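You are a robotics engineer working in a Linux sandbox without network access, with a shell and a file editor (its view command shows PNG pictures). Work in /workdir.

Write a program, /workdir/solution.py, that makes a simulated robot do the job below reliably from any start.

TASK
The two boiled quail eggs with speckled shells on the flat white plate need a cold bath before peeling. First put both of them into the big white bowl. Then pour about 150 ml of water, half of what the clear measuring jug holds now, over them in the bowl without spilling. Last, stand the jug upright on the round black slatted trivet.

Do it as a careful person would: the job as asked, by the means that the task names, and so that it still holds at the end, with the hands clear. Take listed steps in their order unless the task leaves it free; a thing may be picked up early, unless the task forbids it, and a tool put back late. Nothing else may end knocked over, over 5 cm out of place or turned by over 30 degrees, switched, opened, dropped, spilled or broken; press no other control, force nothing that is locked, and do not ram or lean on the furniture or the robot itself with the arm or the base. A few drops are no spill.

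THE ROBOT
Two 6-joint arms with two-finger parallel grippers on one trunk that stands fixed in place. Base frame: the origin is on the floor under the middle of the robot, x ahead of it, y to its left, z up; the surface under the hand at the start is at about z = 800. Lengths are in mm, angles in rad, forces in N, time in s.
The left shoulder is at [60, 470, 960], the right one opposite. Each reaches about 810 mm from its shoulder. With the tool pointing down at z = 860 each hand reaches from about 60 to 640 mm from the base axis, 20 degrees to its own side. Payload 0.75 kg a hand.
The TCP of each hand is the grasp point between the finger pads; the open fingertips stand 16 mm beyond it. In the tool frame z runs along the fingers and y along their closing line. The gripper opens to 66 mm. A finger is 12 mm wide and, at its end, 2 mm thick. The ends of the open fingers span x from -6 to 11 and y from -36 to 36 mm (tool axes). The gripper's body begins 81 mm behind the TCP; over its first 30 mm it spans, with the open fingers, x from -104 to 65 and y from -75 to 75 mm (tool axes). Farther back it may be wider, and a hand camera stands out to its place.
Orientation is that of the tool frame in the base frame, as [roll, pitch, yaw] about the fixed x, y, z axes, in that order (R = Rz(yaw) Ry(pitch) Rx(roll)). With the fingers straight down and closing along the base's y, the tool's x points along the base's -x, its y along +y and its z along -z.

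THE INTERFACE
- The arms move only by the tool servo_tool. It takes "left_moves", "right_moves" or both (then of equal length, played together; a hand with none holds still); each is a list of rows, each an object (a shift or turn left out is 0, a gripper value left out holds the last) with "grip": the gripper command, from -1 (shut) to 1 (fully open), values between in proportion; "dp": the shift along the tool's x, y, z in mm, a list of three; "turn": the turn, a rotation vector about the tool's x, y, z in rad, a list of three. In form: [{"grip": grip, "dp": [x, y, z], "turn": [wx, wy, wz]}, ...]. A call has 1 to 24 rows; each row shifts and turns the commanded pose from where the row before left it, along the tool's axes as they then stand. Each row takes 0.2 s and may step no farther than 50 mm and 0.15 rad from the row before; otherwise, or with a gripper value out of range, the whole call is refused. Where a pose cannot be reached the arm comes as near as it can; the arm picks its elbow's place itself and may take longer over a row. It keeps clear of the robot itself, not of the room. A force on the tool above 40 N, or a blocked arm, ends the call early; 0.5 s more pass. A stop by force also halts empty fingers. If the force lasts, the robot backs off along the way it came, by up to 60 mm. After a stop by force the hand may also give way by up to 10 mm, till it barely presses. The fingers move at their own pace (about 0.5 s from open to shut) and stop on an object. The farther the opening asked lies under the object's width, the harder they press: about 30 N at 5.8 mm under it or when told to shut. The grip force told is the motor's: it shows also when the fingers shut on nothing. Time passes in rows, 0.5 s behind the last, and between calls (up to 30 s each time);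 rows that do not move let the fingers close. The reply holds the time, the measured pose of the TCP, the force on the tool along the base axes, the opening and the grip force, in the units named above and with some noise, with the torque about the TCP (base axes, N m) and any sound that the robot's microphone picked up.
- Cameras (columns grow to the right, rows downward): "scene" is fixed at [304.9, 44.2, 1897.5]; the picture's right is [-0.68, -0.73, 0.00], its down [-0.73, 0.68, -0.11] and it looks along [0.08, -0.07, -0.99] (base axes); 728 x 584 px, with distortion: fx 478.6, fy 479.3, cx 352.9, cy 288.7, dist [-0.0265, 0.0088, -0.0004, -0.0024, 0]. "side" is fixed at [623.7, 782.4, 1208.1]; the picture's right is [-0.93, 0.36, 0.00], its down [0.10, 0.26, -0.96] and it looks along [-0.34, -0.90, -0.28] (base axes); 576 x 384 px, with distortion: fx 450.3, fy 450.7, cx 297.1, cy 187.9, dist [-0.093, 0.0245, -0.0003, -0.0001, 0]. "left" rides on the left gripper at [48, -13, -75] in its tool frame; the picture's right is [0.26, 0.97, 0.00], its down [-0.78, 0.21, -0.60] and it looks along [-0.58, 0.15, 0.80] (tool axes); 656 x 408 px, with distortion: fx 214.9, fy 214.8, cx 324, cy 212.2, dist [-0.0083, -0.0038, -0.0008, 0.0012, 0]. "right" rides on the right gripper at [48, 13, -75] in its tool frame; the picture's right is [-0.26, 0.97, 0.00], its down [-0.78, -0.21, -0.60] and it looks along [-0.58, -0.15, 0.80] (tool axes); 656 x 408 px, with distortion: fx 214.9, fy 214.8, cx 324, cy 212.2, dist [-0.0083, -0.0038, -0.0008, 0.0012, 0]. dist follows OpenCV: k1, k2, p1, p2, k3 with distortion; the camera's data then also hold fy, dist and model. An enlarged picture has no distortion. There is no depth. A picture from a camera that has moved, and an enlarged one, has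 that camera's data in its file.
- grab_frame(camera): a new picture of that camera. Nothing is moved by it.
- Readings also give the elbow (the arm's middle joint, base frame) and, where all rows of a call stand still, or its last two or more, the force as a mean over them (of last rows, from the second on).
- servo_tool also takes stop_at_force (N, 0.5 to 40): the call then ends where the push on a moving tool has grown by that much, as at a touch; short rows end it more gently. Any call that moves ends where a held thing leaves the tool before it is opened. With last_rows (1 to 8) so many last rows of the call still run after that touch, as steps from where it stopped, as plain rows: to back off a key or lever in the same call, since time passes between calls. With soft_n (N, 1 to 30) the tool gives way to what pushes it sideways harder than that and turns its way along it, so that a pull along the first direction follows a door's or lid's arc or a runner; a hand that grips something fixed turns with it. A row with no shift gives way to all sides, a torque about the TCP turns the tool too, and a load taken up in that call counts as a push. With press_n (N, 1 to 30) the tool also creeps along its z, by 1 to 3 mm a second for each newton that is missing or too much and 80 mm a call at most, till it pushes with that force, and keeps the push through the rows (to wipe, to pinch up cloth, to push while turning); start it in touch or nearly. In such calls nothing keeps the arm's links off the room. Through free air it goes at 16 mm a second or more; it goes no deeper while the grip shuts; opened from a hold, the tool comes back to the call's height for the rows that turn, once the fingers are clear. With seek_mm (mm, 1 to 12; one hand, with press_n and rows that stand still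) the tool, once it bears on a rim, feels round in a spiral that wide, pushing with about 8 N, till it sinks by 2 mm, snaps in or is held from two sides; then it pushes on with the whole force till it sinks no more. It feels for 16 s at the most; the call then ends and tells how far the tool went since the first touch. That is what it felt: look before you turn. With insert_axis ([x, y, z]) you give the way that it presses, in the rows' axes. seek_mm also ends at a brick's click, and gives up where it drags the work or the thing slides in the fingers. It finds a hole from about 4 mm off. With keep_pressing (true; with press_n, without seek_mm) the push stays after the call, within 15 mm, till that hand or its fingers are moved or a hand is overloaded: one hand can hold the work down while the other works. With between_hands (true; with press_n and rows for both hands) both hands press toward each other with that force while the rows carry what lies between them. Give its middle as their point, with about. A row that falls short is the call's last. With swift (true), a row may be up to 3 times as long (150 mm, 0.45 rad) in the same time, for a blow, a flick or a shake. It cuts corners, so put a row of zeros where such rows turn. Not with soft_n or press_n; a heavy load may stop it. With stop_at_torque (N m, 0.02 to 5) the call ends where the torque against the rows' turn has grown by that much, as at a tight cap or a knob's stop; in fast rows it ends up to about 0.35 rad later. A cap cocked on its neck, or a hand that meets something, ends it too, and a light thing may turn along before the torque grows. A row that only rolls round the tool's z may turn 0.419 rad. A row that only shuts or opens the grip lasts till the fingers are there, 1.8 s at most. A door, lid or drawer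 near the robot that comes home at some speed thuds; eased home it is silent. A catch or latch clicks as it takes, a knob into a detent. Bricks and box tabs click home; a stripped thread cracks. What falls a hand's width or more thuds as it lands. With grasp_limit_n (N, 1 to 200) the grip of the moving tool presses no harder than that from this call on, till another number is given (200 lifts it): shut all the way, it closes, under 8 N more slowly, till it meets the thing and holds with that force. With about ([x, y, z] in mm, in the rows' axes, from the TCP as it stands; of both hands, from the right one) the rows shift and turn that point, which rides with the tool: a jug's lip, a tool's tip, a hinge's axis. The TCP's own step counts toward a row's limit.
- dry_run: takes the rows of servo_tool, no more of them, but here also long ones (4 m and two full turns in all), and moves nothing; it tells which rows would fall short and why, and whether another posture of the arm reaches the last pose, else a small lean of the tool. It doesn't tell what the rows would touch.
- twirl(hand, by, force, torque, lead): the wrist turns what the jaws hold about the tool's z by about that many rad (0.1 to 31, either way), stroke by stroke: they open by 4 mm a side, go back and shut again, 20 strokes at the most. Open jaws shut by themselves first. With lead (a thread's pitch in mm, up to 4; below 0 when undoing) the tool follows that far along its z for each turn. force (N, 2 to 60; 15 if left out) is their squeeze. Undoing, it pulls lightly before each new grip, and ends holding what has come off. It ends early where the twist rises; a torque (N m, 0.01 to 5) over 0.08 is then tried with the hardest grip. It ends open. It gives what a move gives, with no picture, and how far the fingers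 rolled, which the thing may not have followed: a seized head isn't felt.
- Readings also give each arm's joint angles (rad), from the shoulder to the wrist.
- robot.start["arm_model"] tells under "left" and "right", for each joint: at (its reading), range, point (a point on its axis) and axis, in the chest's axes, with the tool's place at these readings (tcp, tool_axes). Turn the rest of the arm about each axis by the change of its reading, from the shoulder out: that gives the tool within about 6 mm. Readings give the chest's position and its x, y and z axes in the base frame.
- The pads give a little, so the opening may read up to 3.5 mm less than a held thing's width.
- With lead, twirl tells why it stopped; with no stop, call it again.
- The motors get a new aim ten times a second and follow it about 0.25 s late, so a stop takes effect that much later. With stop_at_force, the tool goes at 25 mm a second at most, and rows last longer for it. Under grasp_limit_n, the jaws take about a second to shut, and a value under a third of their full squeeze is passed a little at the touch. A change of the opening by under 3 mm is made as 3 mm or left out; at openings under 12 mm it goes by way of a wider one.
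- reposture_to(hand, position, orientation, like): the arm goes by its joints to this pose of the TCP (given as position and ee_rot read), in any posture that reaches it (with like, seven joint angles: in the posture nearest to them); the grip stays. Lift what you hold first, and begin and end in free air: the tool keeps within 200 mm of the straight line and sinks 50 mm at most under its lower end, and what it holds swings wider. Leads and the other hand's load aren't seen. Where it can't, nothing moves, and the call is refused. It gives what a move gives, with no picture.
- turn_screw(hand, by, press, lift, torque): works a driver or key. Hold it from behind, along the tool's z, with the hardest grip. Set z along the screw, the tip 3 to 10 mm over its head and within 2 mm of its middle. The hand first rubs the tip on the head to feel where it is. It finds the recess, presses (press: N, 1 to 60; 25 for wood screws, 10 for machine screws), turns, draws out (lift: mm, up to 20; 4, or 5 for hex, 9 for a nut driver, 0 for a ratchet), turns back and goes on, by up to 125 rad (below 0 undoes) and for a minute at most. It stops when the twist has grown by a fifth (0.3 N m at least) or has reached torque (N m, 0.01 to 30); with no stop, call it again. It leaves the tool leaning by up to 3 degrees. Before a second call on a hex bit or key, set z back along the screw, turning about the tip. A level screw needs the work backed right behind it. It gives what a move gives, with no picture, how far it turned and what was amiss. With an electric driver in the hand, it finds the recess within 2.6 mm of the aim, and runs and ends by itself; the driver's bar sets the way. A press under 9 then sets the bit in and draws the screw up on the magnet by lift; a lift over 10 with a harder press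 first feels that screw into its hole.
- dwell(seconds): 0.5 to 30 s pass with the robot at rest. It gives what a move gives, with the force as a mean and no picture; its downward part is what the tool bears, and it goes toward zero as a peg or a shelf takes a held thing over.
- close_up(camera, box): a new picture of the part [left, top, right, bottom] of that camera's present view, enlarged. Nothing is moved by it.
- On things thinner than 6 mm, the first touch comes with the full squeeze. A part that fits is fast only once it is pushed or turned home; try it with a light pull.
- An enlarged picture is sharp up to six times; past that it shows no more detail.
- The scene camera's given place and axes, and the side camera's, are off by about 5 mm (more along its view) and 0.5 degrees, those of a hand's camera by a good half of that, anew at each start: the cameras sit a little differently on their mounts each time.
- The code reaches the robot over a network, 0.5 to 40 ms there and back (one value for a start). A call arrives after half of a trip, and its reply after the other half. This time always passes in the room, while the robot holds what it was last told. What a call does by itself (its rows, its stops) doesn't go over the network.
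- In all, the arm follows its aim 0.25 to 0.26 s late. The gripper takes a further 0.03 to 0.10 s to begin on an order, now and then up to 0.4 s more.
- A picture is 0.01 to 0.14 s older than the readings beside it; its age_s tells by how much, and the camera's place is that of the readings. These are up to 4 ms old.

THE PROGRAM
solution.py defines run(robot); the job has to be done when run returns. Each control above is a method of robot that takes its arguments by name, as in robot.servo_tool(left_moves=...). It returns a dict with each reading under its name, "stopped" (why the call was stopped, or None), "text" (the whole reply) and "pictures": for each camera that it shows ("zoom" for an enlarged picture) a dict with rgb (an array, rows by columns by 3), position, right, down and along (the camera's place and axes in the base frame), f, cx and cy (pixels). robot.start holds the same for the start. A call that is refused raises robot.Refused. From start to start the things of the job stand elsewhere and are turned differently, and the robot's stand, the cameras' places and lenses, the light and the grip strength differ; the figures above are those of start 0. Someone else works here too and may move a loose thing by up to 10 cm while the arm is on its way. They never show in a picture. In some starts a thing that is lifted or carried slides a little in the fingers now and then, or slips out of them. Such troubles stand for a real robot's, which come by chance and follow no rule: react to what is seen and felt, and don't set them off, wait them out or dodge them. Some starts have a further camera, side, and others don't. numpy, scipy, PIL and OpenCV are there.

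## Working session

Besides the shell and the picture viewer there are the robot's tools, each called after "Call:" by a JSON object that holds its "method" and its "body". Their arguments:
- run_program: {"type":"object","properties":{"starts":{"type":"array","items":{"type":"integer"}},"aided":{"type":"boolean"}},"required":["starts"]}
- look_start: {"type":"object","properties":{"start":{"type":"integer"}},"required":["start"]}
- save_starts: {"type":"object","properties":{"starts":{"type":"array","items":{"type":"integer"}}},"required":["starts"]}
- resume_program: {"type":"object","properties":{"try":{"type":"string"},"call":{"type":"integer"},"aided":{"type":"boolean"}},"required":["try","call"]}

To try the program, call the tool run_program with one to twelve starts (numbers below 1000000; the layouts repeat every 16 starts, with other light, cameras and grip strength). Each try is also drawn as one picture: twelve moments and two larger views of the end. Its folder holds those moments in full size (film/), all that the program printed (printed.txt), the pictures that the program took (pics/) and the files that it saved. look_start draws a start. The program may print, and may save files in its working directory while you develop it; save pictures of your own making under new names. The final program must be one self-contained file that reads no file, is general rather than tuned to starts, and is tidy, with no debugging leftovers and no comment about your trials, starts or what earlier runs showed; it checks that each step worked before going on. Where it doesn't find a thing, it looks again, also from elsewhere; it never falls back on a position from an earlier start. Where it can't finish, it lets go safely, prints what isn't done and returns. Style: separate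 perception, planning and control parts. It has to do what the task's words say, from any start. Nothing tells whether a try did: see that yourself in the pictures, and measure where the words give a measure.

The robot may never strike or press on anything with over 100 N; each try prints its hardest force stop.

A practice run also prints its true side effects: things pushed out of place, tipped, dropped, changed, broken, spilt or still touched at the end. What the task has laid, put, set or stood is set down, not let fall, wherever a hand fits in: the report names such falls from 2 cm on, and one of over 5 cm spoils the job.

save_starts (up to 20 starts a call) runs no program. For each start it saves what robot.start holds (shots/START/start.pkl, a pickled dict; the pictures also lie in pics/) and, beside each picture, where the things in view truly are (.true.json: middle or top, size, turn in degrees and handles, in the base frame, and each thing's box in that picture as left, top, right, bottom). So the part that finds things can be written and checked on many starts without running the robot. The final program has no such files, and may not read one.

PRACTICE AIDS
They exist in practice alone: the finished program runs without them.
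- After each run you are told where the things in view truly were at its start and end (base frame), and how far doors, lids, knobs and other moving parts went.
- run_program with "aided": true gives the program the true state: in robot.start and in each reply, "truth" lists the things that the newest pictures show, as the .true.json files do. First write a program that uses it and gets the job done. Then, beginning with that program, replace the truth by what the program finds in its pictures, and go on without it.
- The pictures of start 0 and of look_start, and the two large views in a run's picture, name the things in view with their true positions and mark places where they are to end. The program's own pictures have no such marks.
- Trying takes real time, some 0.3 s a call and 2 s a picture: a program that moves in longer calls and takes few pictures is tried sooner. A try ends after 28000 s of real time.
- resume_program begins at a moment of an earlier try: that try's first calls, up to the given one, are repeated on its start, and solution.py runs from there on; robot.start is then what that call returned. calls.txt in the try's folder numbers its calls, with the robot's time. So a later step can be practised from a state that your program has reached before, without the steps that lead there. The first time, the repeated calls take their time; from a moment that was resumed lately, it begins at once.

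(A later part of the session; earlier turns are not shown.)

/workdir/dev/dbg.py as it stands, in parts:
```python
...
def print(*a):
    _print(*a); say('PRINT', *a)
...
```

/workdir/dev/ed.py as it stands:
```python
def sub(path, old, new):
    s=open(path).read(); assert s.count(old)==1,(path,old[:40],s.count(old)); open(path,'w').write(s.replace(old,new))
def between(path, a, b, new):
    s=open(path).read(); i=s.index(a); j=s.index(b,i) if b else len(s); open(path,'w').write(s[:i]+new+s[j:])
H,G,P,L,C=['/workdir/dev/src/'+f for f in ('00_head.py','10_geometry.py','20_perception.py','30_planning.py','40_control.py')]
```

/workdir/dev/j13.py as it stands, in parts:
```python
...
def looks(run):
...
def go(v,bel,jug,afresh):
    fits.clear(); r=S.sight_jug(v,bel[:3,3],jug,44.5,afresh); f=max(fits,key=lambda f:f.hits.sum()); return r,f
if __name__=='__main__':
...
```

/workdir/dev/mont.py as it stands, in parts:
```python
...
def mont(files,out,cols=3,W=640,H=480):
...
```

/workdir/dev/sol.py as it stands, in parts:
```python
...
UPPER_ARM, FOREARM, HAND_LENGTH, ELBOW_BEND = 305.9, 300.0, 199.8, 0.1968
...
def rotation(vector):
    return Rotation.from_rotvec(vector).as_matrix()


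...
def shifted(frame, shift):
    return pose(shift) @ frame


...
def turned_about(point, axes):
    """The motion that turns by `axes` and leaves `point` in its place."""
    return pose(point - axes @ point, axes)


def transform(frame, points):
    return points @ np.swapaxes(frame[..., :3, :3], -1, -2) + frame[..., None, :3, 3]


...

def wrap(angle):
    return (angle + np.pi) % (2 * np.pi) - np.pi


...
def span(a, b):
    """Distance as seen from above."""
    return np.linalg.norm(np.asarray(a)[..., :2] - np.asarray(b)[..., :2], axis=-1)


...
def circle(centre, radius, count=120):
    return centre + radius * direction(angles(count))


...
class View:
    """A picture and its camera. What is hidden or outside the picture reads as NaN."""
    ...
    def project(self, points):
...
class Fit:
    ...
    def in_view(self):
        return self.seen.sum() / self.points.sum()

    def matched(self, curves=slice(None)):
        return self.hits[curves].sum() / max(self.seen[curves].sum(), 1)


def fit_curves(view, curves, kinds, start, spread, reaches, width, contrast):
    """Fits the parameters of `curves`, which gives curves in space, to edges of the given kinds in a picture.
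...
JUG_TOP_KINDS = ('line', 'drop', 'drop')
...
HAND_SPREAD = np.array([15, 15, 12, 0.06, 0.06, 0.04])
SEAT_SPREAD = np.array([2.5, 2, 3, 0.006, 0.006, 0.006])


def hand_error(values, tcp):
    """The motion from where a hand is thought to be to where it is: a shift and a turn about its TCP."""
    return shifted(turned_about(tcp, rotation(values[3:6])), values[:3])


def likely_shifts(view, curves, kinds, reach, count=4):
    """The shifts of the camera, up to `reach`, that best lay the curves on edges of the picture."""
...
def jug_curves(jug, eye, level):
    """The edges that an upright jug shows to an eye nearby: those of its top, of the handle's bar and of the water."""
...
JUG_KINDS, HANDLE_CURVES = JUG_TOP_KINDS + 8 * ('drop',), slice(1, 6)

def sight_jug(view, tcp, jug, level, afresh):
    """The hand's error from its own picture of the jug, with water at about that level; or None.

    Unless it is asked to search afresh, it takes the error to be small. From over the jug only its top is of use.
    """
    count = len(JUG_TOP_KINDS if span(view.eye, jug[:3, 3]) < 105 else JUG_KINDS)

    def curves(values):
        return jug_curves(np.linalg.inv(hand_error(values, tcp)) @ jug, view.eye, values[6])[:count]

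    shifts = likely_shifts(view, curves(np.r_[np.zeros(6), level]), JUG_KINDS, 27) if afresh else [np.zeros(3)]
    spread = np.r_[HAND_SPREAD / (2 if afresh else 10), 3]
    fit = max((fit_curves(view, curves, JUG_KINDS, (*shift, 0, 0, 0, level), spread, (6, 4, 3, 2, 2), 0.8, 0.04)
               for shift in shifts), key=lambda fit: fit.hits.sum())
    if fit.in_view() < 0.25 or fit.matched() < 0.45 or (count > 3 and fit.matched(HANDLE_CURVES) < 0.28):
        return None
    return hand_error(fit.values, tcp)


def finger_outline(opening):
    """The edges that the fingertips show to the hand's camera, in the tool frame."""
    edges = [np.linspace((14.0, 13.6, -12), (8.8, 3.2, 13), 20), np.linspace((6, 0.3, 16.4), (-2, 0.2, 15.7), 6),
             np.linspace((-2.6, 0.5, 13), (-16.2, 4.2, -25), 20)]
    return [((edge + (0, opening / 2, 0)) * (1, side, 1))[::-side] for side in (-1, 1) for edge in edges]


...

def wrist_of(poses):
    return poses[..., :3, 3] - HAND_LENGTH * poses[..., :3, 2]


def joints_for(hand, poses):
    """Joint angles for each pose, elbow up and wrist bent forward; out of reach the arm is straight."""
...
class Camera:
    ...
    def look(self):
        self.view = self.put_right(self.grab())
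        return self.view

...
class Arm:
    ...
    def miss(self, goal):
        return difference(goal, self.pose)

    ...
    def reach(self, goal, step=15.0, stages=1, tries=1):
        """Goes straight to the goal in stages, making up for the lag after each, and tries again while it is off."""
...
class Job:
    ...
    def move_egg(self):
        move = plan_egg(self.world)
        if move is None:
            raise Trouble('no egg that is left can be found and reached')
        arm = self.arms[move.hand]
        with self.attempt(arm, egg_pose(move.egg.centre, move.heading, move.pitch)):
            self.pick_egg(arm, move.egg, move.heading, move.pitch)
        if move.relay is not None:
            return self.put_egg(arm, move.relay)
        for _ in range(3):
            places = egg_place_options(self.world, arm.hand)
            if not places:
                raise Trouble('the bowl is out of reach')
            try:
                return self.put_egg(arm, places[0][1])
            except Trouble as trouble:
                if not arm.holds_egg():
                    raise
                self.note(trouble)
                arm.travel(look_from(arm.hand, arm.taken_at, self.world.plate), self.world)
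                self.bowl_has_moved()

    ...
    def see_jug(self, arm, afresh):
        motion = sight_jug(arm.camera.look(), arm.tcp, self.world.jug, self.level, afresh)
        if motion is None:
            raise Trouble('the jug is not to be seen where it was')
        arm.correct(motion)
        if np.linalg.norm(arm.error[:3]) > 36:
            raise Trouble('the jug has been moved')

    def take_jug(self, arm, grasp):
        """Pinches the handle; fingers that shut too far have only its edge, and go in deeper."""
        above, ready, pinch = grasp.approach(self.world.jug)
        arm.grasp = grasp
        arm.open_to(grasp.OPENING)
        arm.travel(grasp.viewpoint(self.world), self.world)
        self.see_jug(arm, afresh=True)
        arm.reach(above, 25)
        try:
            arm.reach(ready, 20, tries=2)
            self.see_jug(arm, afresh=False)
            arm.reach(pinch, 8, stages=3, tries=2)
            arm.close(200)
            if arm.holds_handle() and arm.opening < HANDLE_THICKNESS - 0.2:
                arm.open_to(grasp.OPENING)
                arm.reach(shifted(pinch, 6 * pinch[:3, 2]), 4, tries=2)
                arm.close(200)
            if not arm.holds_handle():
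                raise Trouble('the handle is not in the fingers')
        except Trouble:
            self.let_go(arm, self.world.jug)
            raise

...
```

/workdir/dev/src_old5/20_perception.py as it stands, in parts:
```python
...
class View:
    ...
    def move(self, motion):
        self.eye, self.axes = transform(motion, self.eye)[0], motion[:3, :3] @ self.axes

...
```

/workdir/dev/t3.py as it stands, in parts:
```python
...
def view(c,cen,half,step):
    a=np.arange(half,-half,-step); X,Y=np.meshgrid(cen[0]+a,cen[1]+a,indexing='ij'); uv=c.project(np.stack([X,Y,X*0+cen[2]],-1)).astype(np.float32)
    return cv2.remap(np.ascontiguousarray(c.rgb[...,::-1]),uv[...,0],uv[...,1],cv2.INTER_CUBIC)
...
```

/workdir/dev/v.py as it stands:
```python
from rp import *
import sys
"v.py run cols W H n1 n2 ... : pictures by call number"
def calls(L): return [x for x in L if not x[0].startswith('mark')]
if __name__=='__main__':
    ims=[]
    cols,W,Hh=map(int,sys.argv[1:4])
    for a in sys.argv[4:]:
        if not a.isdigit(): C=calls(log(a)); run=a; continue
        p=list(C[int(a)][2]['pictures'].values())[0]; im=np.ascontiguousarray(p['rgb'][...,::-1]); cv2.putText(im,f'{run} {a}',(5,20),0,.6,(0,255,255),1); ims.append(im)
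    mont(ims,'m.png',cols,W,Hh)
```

```bash
cd /workdir/dev; cat > e1.py <<'E'
from ed import *
sub(L,'''def wrist_of(poses):
    return poses[..., :3, 3] - HAND_LENGTH * poses[..., :3, 2]


''','')
sub(G,'''def wrap(angle):''','''def wrist_of(poses):
    return poses[..., :3, 3] - HAND_LENGTH * poses[..., :3, 2]


def wrap(angle):''')
sub(P,'''SEAT_SPREAD = np''','''WRIST_SPREAD = np.array([1.5, 1.5, 1.5, 0.008, 0.008, 0.008])
SEAT_SPREAD = np''')
sub(P,'''def hand_error(values, tcp):
    """The motion from where a hand is thought to be to where it is: a shift and a turn about its TCP."""
    return shifted(turned_about(tcp, rotation(values[3:6])), values[:3])
''','''def hand_error(values, pivot):
    """The motion from where a hand is thought to be to where it is: a shift and a turn about a point."""
    return shifted(turned_about(pivot, rotation(values[3:6])), values[:3])
''')
between(P,"def sight_jug(view, tcp, jug, level, afresh):","def finger_outline(",'''def sight_jug(view, tool, jug, level, afresh):
    """The hand's error from its own picture of the jug, with water at about that level; or None.

    Unless it is asked to search afresh, it takes the error to be a small swing about the wrist.
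    From over the jug only its top is of use.
    """
    count = len(JUG_TOP_KINDS if span(view.eye, jug[:3, 3]) < 105 else JUG_KINDS)
    if afresh:
        pivot, spread = tool[:3, 3], HAND_SPREAD / 2
        shifts = likely_shifts(view, jug_curves(jug, view.eye, level)[:count], JUG_KINDS, 27)
        starts = [(*shift, 0, 0, 0, level) for shift in shifts]
    else:
        pivot, spread = wrist_of(tool), WRIST_SPREAD
        swings = itertools.product((0, -0.025, 0.025, -0.05, 0.05), (0, -0.025, 0.025))
        starts = [(0, 0, 0, *tool[:3, :2] @ swing, level) for swing in swings]

    def curves(values):
        return jug_curves(np.linalg.inv(hand_error(values, pivot)) @ jug, view.eye, values[6])[:count]

    fit = max((fit_curves(view, curves, JUG_KINDS, start, (*spread, 3), (6, 4, 3, 2, 2), 0.8, 0.04) for start in starts),
              key=lambda fit: fit.hits.sum() + fit.hits[HANDLE_CURVES].sum())
    if fit.in_view() < 0.25 or fit.matched() < 0.42 or (count > 3 and fit.matched(HANDLE_CURVES) < 0.28):
        return None
    return hand_error(fit.values, pivot)


''')
sub(C,"sight_jug(arm.camera.look(), arm.tcp,","sight_jug(arm.camera.look(), arm.pose,")
sub(C,'''            arm.reach(ready, 20, tries=2)
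            self.see_jug(arm, afresh=False)
''','''            for _ in range(3):
                arm.reach(ready, 20, tries=2)
                self.see_jug(arm, afresh=False)
                if abs(arm.miss(ready)[:3] @ ready[:3, 1]) < 4:
                    break
''')
sub('/workdir/dev/j13.py',"r=S.sight_jug(v,bel[:3,3],jug,44.5,afresh); f=max(fits,key=lambda f:f.hits.sum()); return r,f","r=S.sight_jug(v,bel,jug,44.5,afresh); f=max(fits,key=lambda f:f.hits.sum()+f.hits[S.HANDLE_CURVES].sum()); return r,f")
E
python e1.py; awk 'length>120' src/*.py; cat > j16.py <<'E'
from j13 import *
import time
def fmt(d): return np.array2string(d.round(0),formatter={'all':lambda x:f'{x:3.0f}'})
ims=[]
for d in sorted(sum((glob.glob('/workdir/runs/'+a) for a in sys.argv[2:]),[])):
    run=os.path.basename(d); o=[]
    for kw,p,v,rd,bel in looks(run):
        jug=kw['world']['jug']; t=time.time(); r,f=go(v,bel,jug,kw['afresh']); t=time.time()-t
        pin=S.transform(jug,np.array([-S.HANDLE_RADIUS,0,S.PINCH_HEIGHT]))[0]
        o.append(f"{'far' if kw['afresh'] else 'near'} {f.matched():.2f}/{f.matched(S.HANDLE_CURVES):.2f} "+('NO' if r is None else '' if kw['afresh'] else fmt(jug[:3,:3].T@(S.transform(r,pin)[0]-pin))))
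        if not kw['afresh'] and r is not None and run[-3:] in('231','236','241','235'):
            v.move(r); im=cv2.resize(bgr(S.View(p),g=.75),None,fx=2,fy=2,interpolation=cv2.INTER_CUBIC)
            for cu in S.jug_curves(jug,v.eye,f.values[6]):
                for q in v.project(cu): cv2.circle(im,tuple(np.clip(q*2+.5,-9,9999).round().astype(int)),2,(0,255,0),-1)
            ims.append(im[:520])
    print(run[-3:],' | '.join(o),f'{t:.1f}s' if o else '',flush=True)
if ims: mont(ims,sys.argv[1],3,660,264)
E
python j16.py m.png '036_*' > o1.txt & python j16.py m1.png '03[145]_*' > o2.txt; wait; cat o2.txt o1.txt
```

```text
    fit = max((fit_curves(view, curves, JUG_KINDS, start, (*spread, 3), (6, 4, 3, 2, 2), 0.8, 0.04) for start in starts),
100 far 0.69/0.66  | near 0.66/0.55 [  2   1   2] 4.4s
101 far 0.66/0.49  | near 0.55/0.63 [  4   3  -3] | far 0.60/0.70  | near 0.73/0.74 [  2  -1   4] 5.9s
102 far 0.63/0.61  | near 0.66/0.77 [ -1  -1   4] 5.3s
103 far 0.64/0.72  | near 0.79/0.71 [ -5  -5  -6] 5.4s
104 far 0.70/0.54  | near 0.69/0.72 [ -3   2   1] 4.7s
105 far 0.76/0.59  | near 0.71/0.63 [ -6  -2  -0] 4.4s
106 far 0.62/0.61  | near 0.55/0.40 [  1   0   2] 5.4s
107 far 0.66/0.69  | near 0.79/0.78 [  6   1   6] 5.4s
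108 far 0.75/0.50  | near 0.70/0.65 [ -0  -2  -5] 5.2s
109 far 0.68/0.56  | near 0.63/0.49 [ -0   1   1] | far 0.65/0.57  | near 0.63/0.49 [  2   3   1] 6.2s
110 far 0.57/0.40  | near 0.72/0.64 [ -2  -1   4] 5.8s
111 far 0.58/0.52  | near 0.60/0.62 [ -3   7  -0] 6.1s
208 far 0.87/0.54  | near 0.61/0.55 [  1  -1  -2] 6.0s
209 far 0.70/0.74  | near 0.77/0.69 [  1   3  -2] | far 0.68/0.55  | near 0.61/0.49 [  9  -1  -4] 5.9s
210 far 0.70/0.49  | near 0.68/0.71 [  2  -1  -1] 4.1s
211 far 0.67/0.66  | near 0.60/0.60 [  2   6  -2] 5.2s
213 far 0.70/0.60  | near 0.71/0.66 [  4  -4  -3] | far 0.71/0.58  | near 0.42/0.62 [  4   2   6] 5.2s
216 far 0.24/0.29 NO | far 0.84/0.62  | near 0.74/0.67 [  2   2   0] 4.4s
218 far 0.53/0.36  | far 0.84/0.73  | near 0.73/0.73 [  2   2  -2] 4.4s
221  
224 far 0.80/0.53  | near 0.59/0.52 [  1  -0  -1] 5.1s
225 far 0.62/0.58  | near 0.76/0.71 [  3   3   2] 5.9s
226 far 0.77/0.49  | near 0.68/0.62 [  0   3  -1] 4.9s
227 far 0.67/0.64  | near 0.70/0.65 [  4   6  -4] 6.2s
225 far 0.90/0.45  | far 0.91/0.62  | far 0.64/0.36  | near 0.68/0.52 [  3   0   0] 3.5s
221 far 0.65/0.48  | near 0.64/0.38 [ -1   2  -1] | far 0.67/0.72  | near 0.67/0.53 [  6   4  -4] 5.1s
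228 far 0.79/0.69  | near 0.75/0.69 [  3  -3   5] 5.1s
230 far 0.74/0.61  | near 0.76/0.51 [ -1  -3  -0] 5.9s
231 far 0.74/0.73  | near 0.73/0.76 [-10  -9  -3] | far 0.80/0.39  | far 0.73/0.63  | near 0.71/0.56 [-13   3   1] | far 0.39/0.49 NO | near 0.61/0.45 [ -5   3 -12] | far 0.72/0.64  | near 0.70/0.53 [-13   3   0] | far 0.63/0.47  | near 0.43/0.61 [  2  -3  -2] | far 0.73/0.59  | near 0.67/0.53 [-12   3   1] 5.8s
232 far 0.72/0.57  | near 0.72/0.70 [ -4   1  -0] 5.3s
233 far 0.75/0.60  | near 0.74/0.65 [ -4  -2  -0] 5.2s
234 far 0.67/0.51  | near 0.61/0.46 [ -2   2   0] 5.2s
235 far 0.70/0.72  | near 0.66/0.62 [ 10   0   2] | far 0.68/0.67  | near 0.67/0.67 [ 11   1   2] | far 0.72/0.78  | near 0.68/0.69 [ 11   1   2] 6.1s
236 far 0.60/0.49  | near 0.62/0.59 [  4  -7  -1] | far 0.75/0.51  | near 0.49/0.52 [  4   2   5] | far 0.61/0.47  | near 0.71/0.63 [  4  -7  -1] 5.5s
238 far 0.61/0.60  | near 0.52/0.49 [  2  -0  -0] 4.9s
239 far 0.68/0.57  | near 0.58/0.66 [ -0   1   0] 4.6s
241 far 0.74/0.73  | near 0.75/0.65 [ -1  -1   2] | far 0.71/0.65  | near 0.65/0.47 [ 15  -2   2] | far 0.72/0.67  | near 0.69/0.49 [ 16  -2   4] | far 0.70/0.64  | near 0.66/0.49 [ 15  -1   4] | far 0.75/0.40  | near 0.73/0.78 [  3  -2   1] 5.2s
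```

View /workdir/dev/m.png

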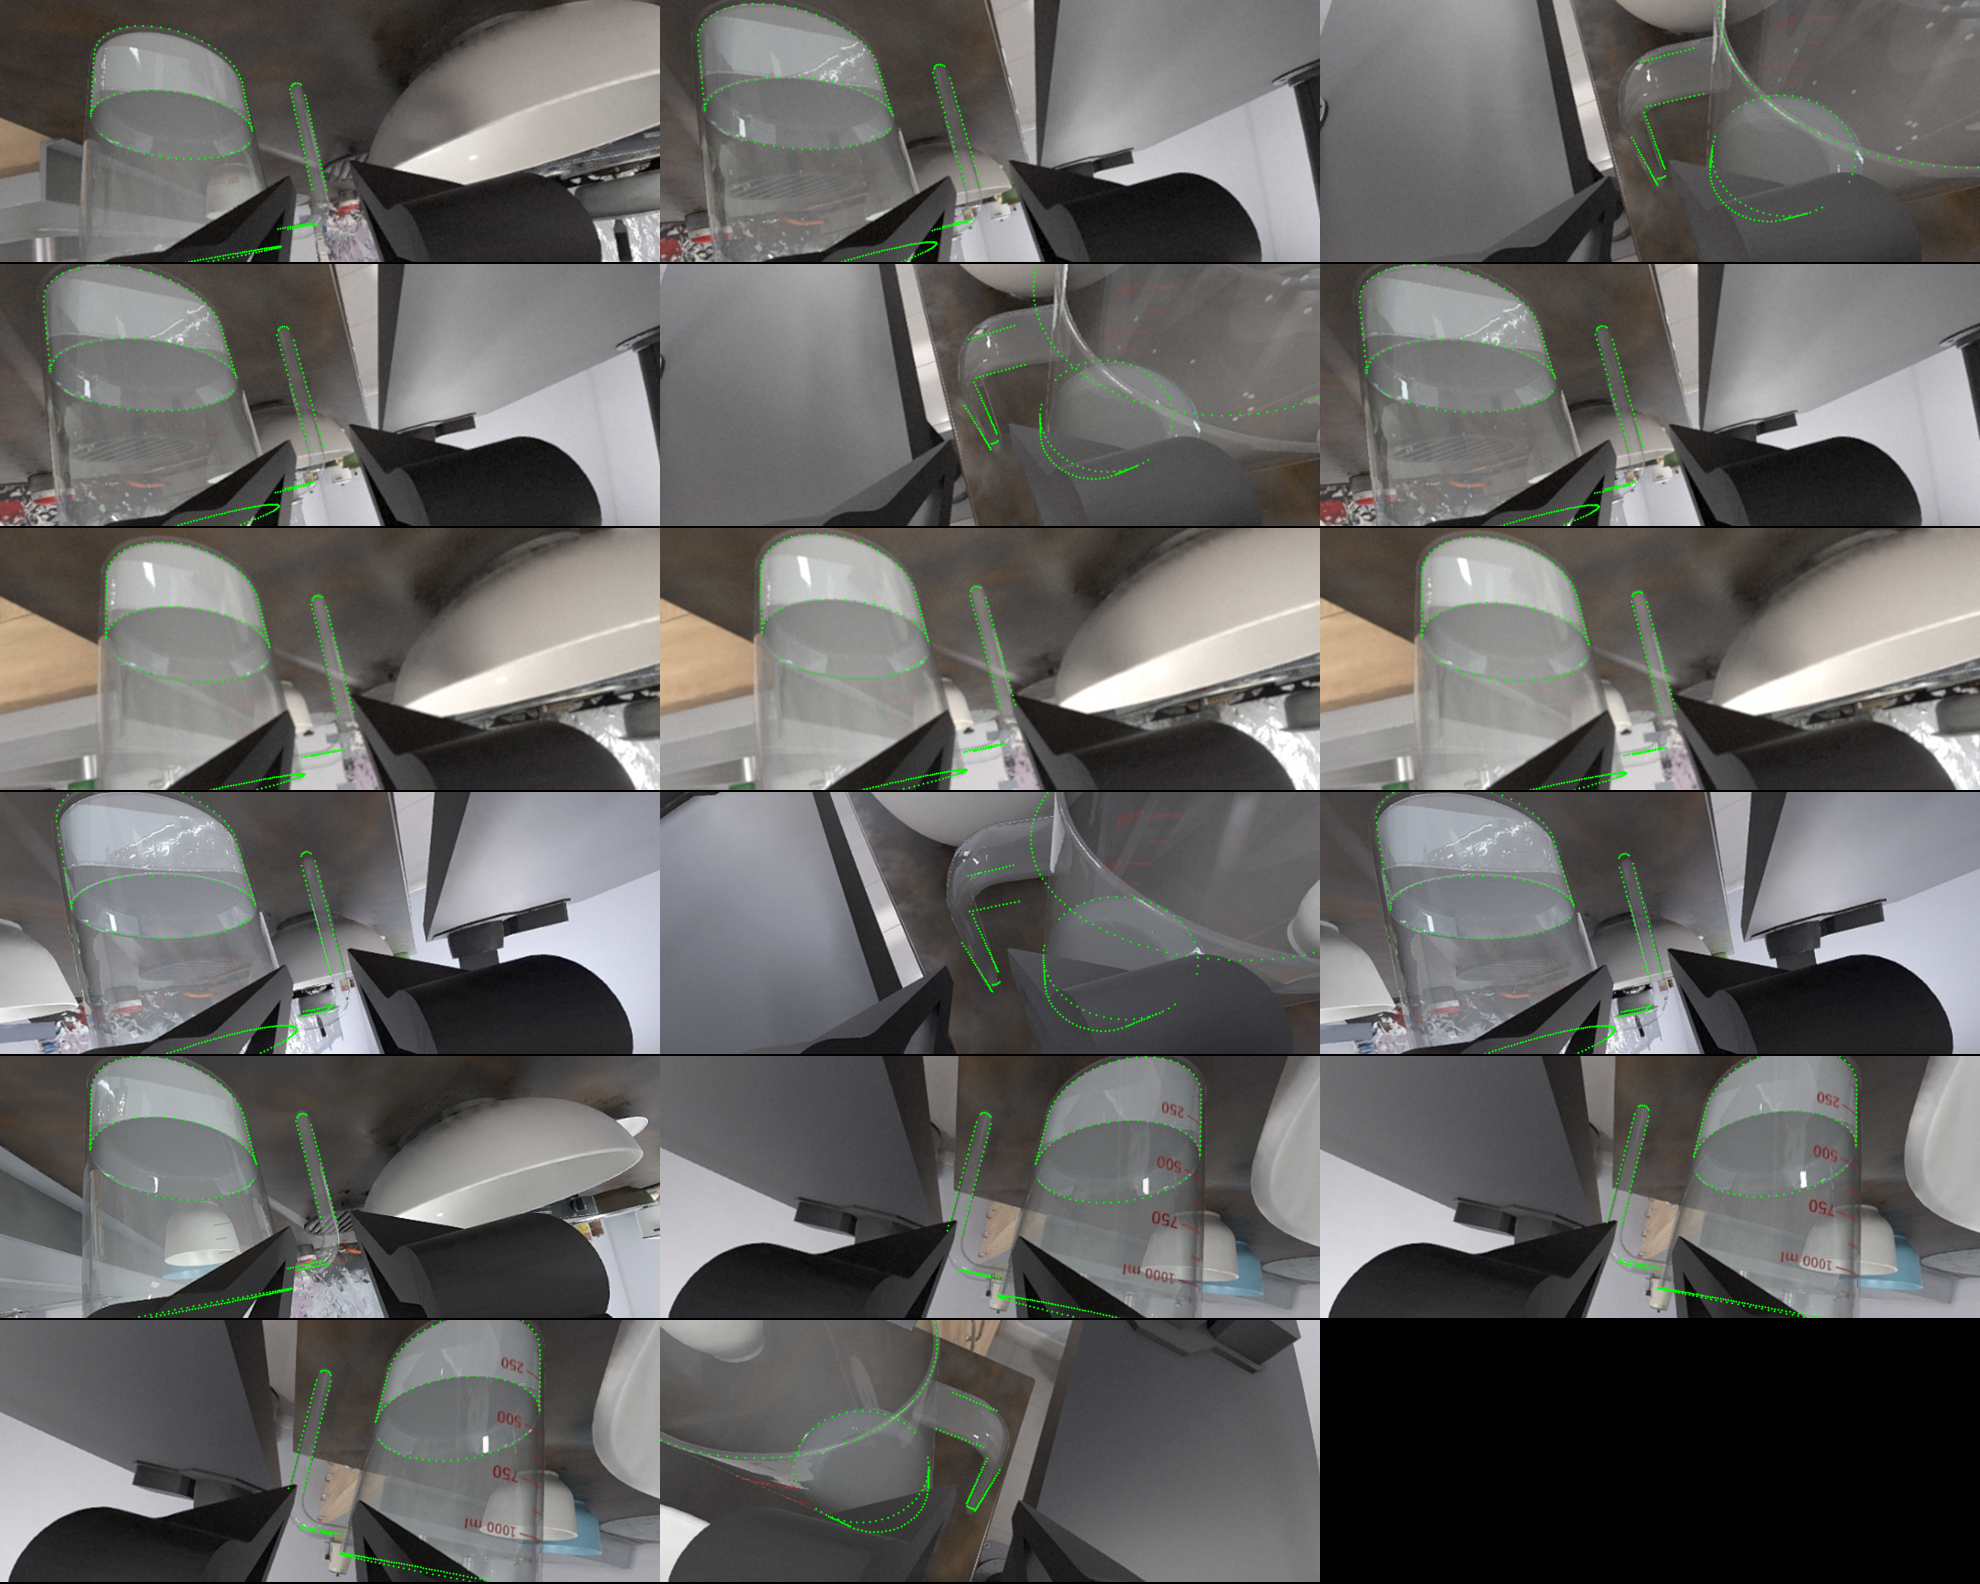

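```bash
cd /workdir/dev && wc -l src/*.py && awk 'length>120{print FILENAME": "FNR": "length}' src/*.py; grep -n "def sight_jug" -A 110 src/20_perception.py
```

```text
   55 src/00_head.py
  166 src/10_geometry.py
  504 src/20_perception.py
  581 src/30_planning.py
  654 src/40_control.py
 1960 total
src/20_perception.py: 475: 121
456:def sight_jug(view, tool, jug, level, afresh):
457-    """The hand's error from its own picture of the jug, with water at about that level; or None.
458-
459-    Unless it is asked to search afresh, it takes the error to be a small swing about the wrist.
460-    From over the jug only its top is of use.
461-    """
462-    count = len(JUG_TOP_KINDS if span(view.eye, jug[:3, 3]) < 105 else JUG_KINDS)
463-    if afresh:
464-        pivot, spread = tool[:3, 3], HAND_SPREAD / 2
465-        shifts = likely_shifts(view, jug_curves(jug, view.eye, level)[:count], JUG_KINDS, 27)
466-        starts = [(*shift, 0, 0, 0, level) for shift in shifts]
467-    else:
468-        pivot, spread = wrist_of(tool), WRIST_SPREAD
469-        swings = itertools.product((0, -0.025, 0.025, -0.05, 0.05), (0, -0.025, 0.025))
470-        starts = [(0, 0, 0, *tool[:3, :2] @ swing, level) for swing in swings]
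471-
472-    def curves(values):
473-        return jug_curves(np.linalg.inv(hand_error(values, pivot)) @ jug, view.eye, values[6])[:count]
474-
475-    fit = max((fit_curves(view, curves, JUG_KINDS, start, (*spread, 3), (6, 4, 3, 2, 2), 0.8, 0.04) for start in starts),
476-              key=lambda fit: fit.hits.sum() + fit.hits[HANDLE_CURVES].sum())
477-    if fit.in_view() < 0.25 or fit.matched() < 0.42 or (count > 3 and fit.matched(HANDLE_CURVES) < 0.28):
478-        return None
479-    return hand_error(fit.values, pivot)
480-
481-
482-def finger_outline(opening):
483-    """The edges that the fingertips show to the hand's camera, in the tool frame."""
484-    edges = [np.linspace((14.0, 13.6, -12), (8.8, 3.2, 13), 20), np.linspace((6, 0.3, 16.4), (-2, 0.2, 15.7), 6),
485-             np.linspace((-2.6, 0.5, 13), (-16.2, 4.2, -25), 20)]
486-    return [((edge + (0, opening / 2, 0)) * (1, side, 1))[::-side] for side in (-1, 1) for edge in edges]
487-
488-
489-def sight_fingers(view, opening):
490-    """The error of a camera's place in the tool frame, from its picture of the open fingers; or None."""
491-    edges, kinds = finger_outline(opening), 6 * ['drop']
492-    fit = max((fit_curves(view, lambda v: [transform(np.linalg.inv(hand_error(v, view.eye)), edge) for edge in edges],
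493-                          kinds, (*shift, 0, 0, 0), SEAT_SPREAD, (2.5, 1.5, 1.2), 0.5, 0.12)
494-               for shift in likely_shifts(view, edges, kinds, 9)), key=lambda fit: fit.hits.sum())
495-    return hand_error(fit.values, view.eye) if fit.matched() > 0.9 else None
496-
497-
498-def finger_points(opening, side):
499-    """Points on one finger's edges in the tool frame."""
500-    sections = ((16, 6, 0, 2), (0, 11, 1, 10), (-20, 19, 3, 20), (-40, 27, 5, 27), (-60, 24, 6, 28), (-80, 20, 6, 28))
501-    return np.array([(2 + x, side * (opening / 2 + y), z)
502-                     for z, width, inner, outer in sections for x in (-width, width) for y in (inner, outer)], float)
503-
504-
```

```bash
cd /workdir/dev && cat j16.py; cat mk.py; ls /workdir
```

```text
from j13 import *
import time
def fmt(d): return np.array2string(d.round(0),formatter={'all':lambda x:f'{x:3.0f}'})
ims=[]
for d in sorted(sum((glob.glob('/workdir/runs/'+a) for a in sys.argv[2:]),[])):
    run=os.path.basename(d); o=[]
    for kw,p,v,rd,bel in looks(run):
        jug=kw['world']['jug']; t=time.time(); r,f=go(v,bel,jug,kw['afresh']); t=time.time()-t
        pin=S.transform(jug,np.array([-S.HANDLE_RADIUS,0,S.PINCH_HEIGHT]))[0]
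        o.append(f"{'far' if kw['afresh'] else 'near'} {f.matched():.2f}/{f.matched(S.HANDLE_CURVES):.2f} "+('NO' if r is None else '' if kw['afresh'] else fmt(jug[:3,:3].T@(S.transform(r,pin)[0]-pin))))
        if not kw['afresh'] and r is not None and run[-3:] in('231','236','241','235'):
            v.move(r); im=cv2.resize(bgr(S.View(p),g=.75),None,fx=2,fy=2,interpolation=cv2.INTER_CUBIC)
            for cu in S.jug_curves(jug,v.eye,f.values[6]):
                for q in v.project(cu): cv2.circle(im,tuple(np.clip(q*2+.5,-9,9999).round().astype(int)),2,(0,255,0),-1)
            ims.append(im[:520])
    print(run[-3:],' | '.join(o),f'{t:.1f}s' if o else '',flush=True)
if ims: mont(ims,sys.argv[1],3,660,264)
import glob,types,sys
def source(): return ''.join(open(f).read() for f in sorted(glob.glob('/workdir/dev/src/*.py')))
def module():
    open('/workdir/dev/sol.py','w').write(source())
    import sol; return sol
if __name__=='__main__':
    s=source()
    for f in sys.argv[1:]: s+='\n\n'+open(f).read()
    open('/workdir/solution.py','w').write(s.rstrip()+'\n')
dev
pics
runs
shots
solution.py
start0
```

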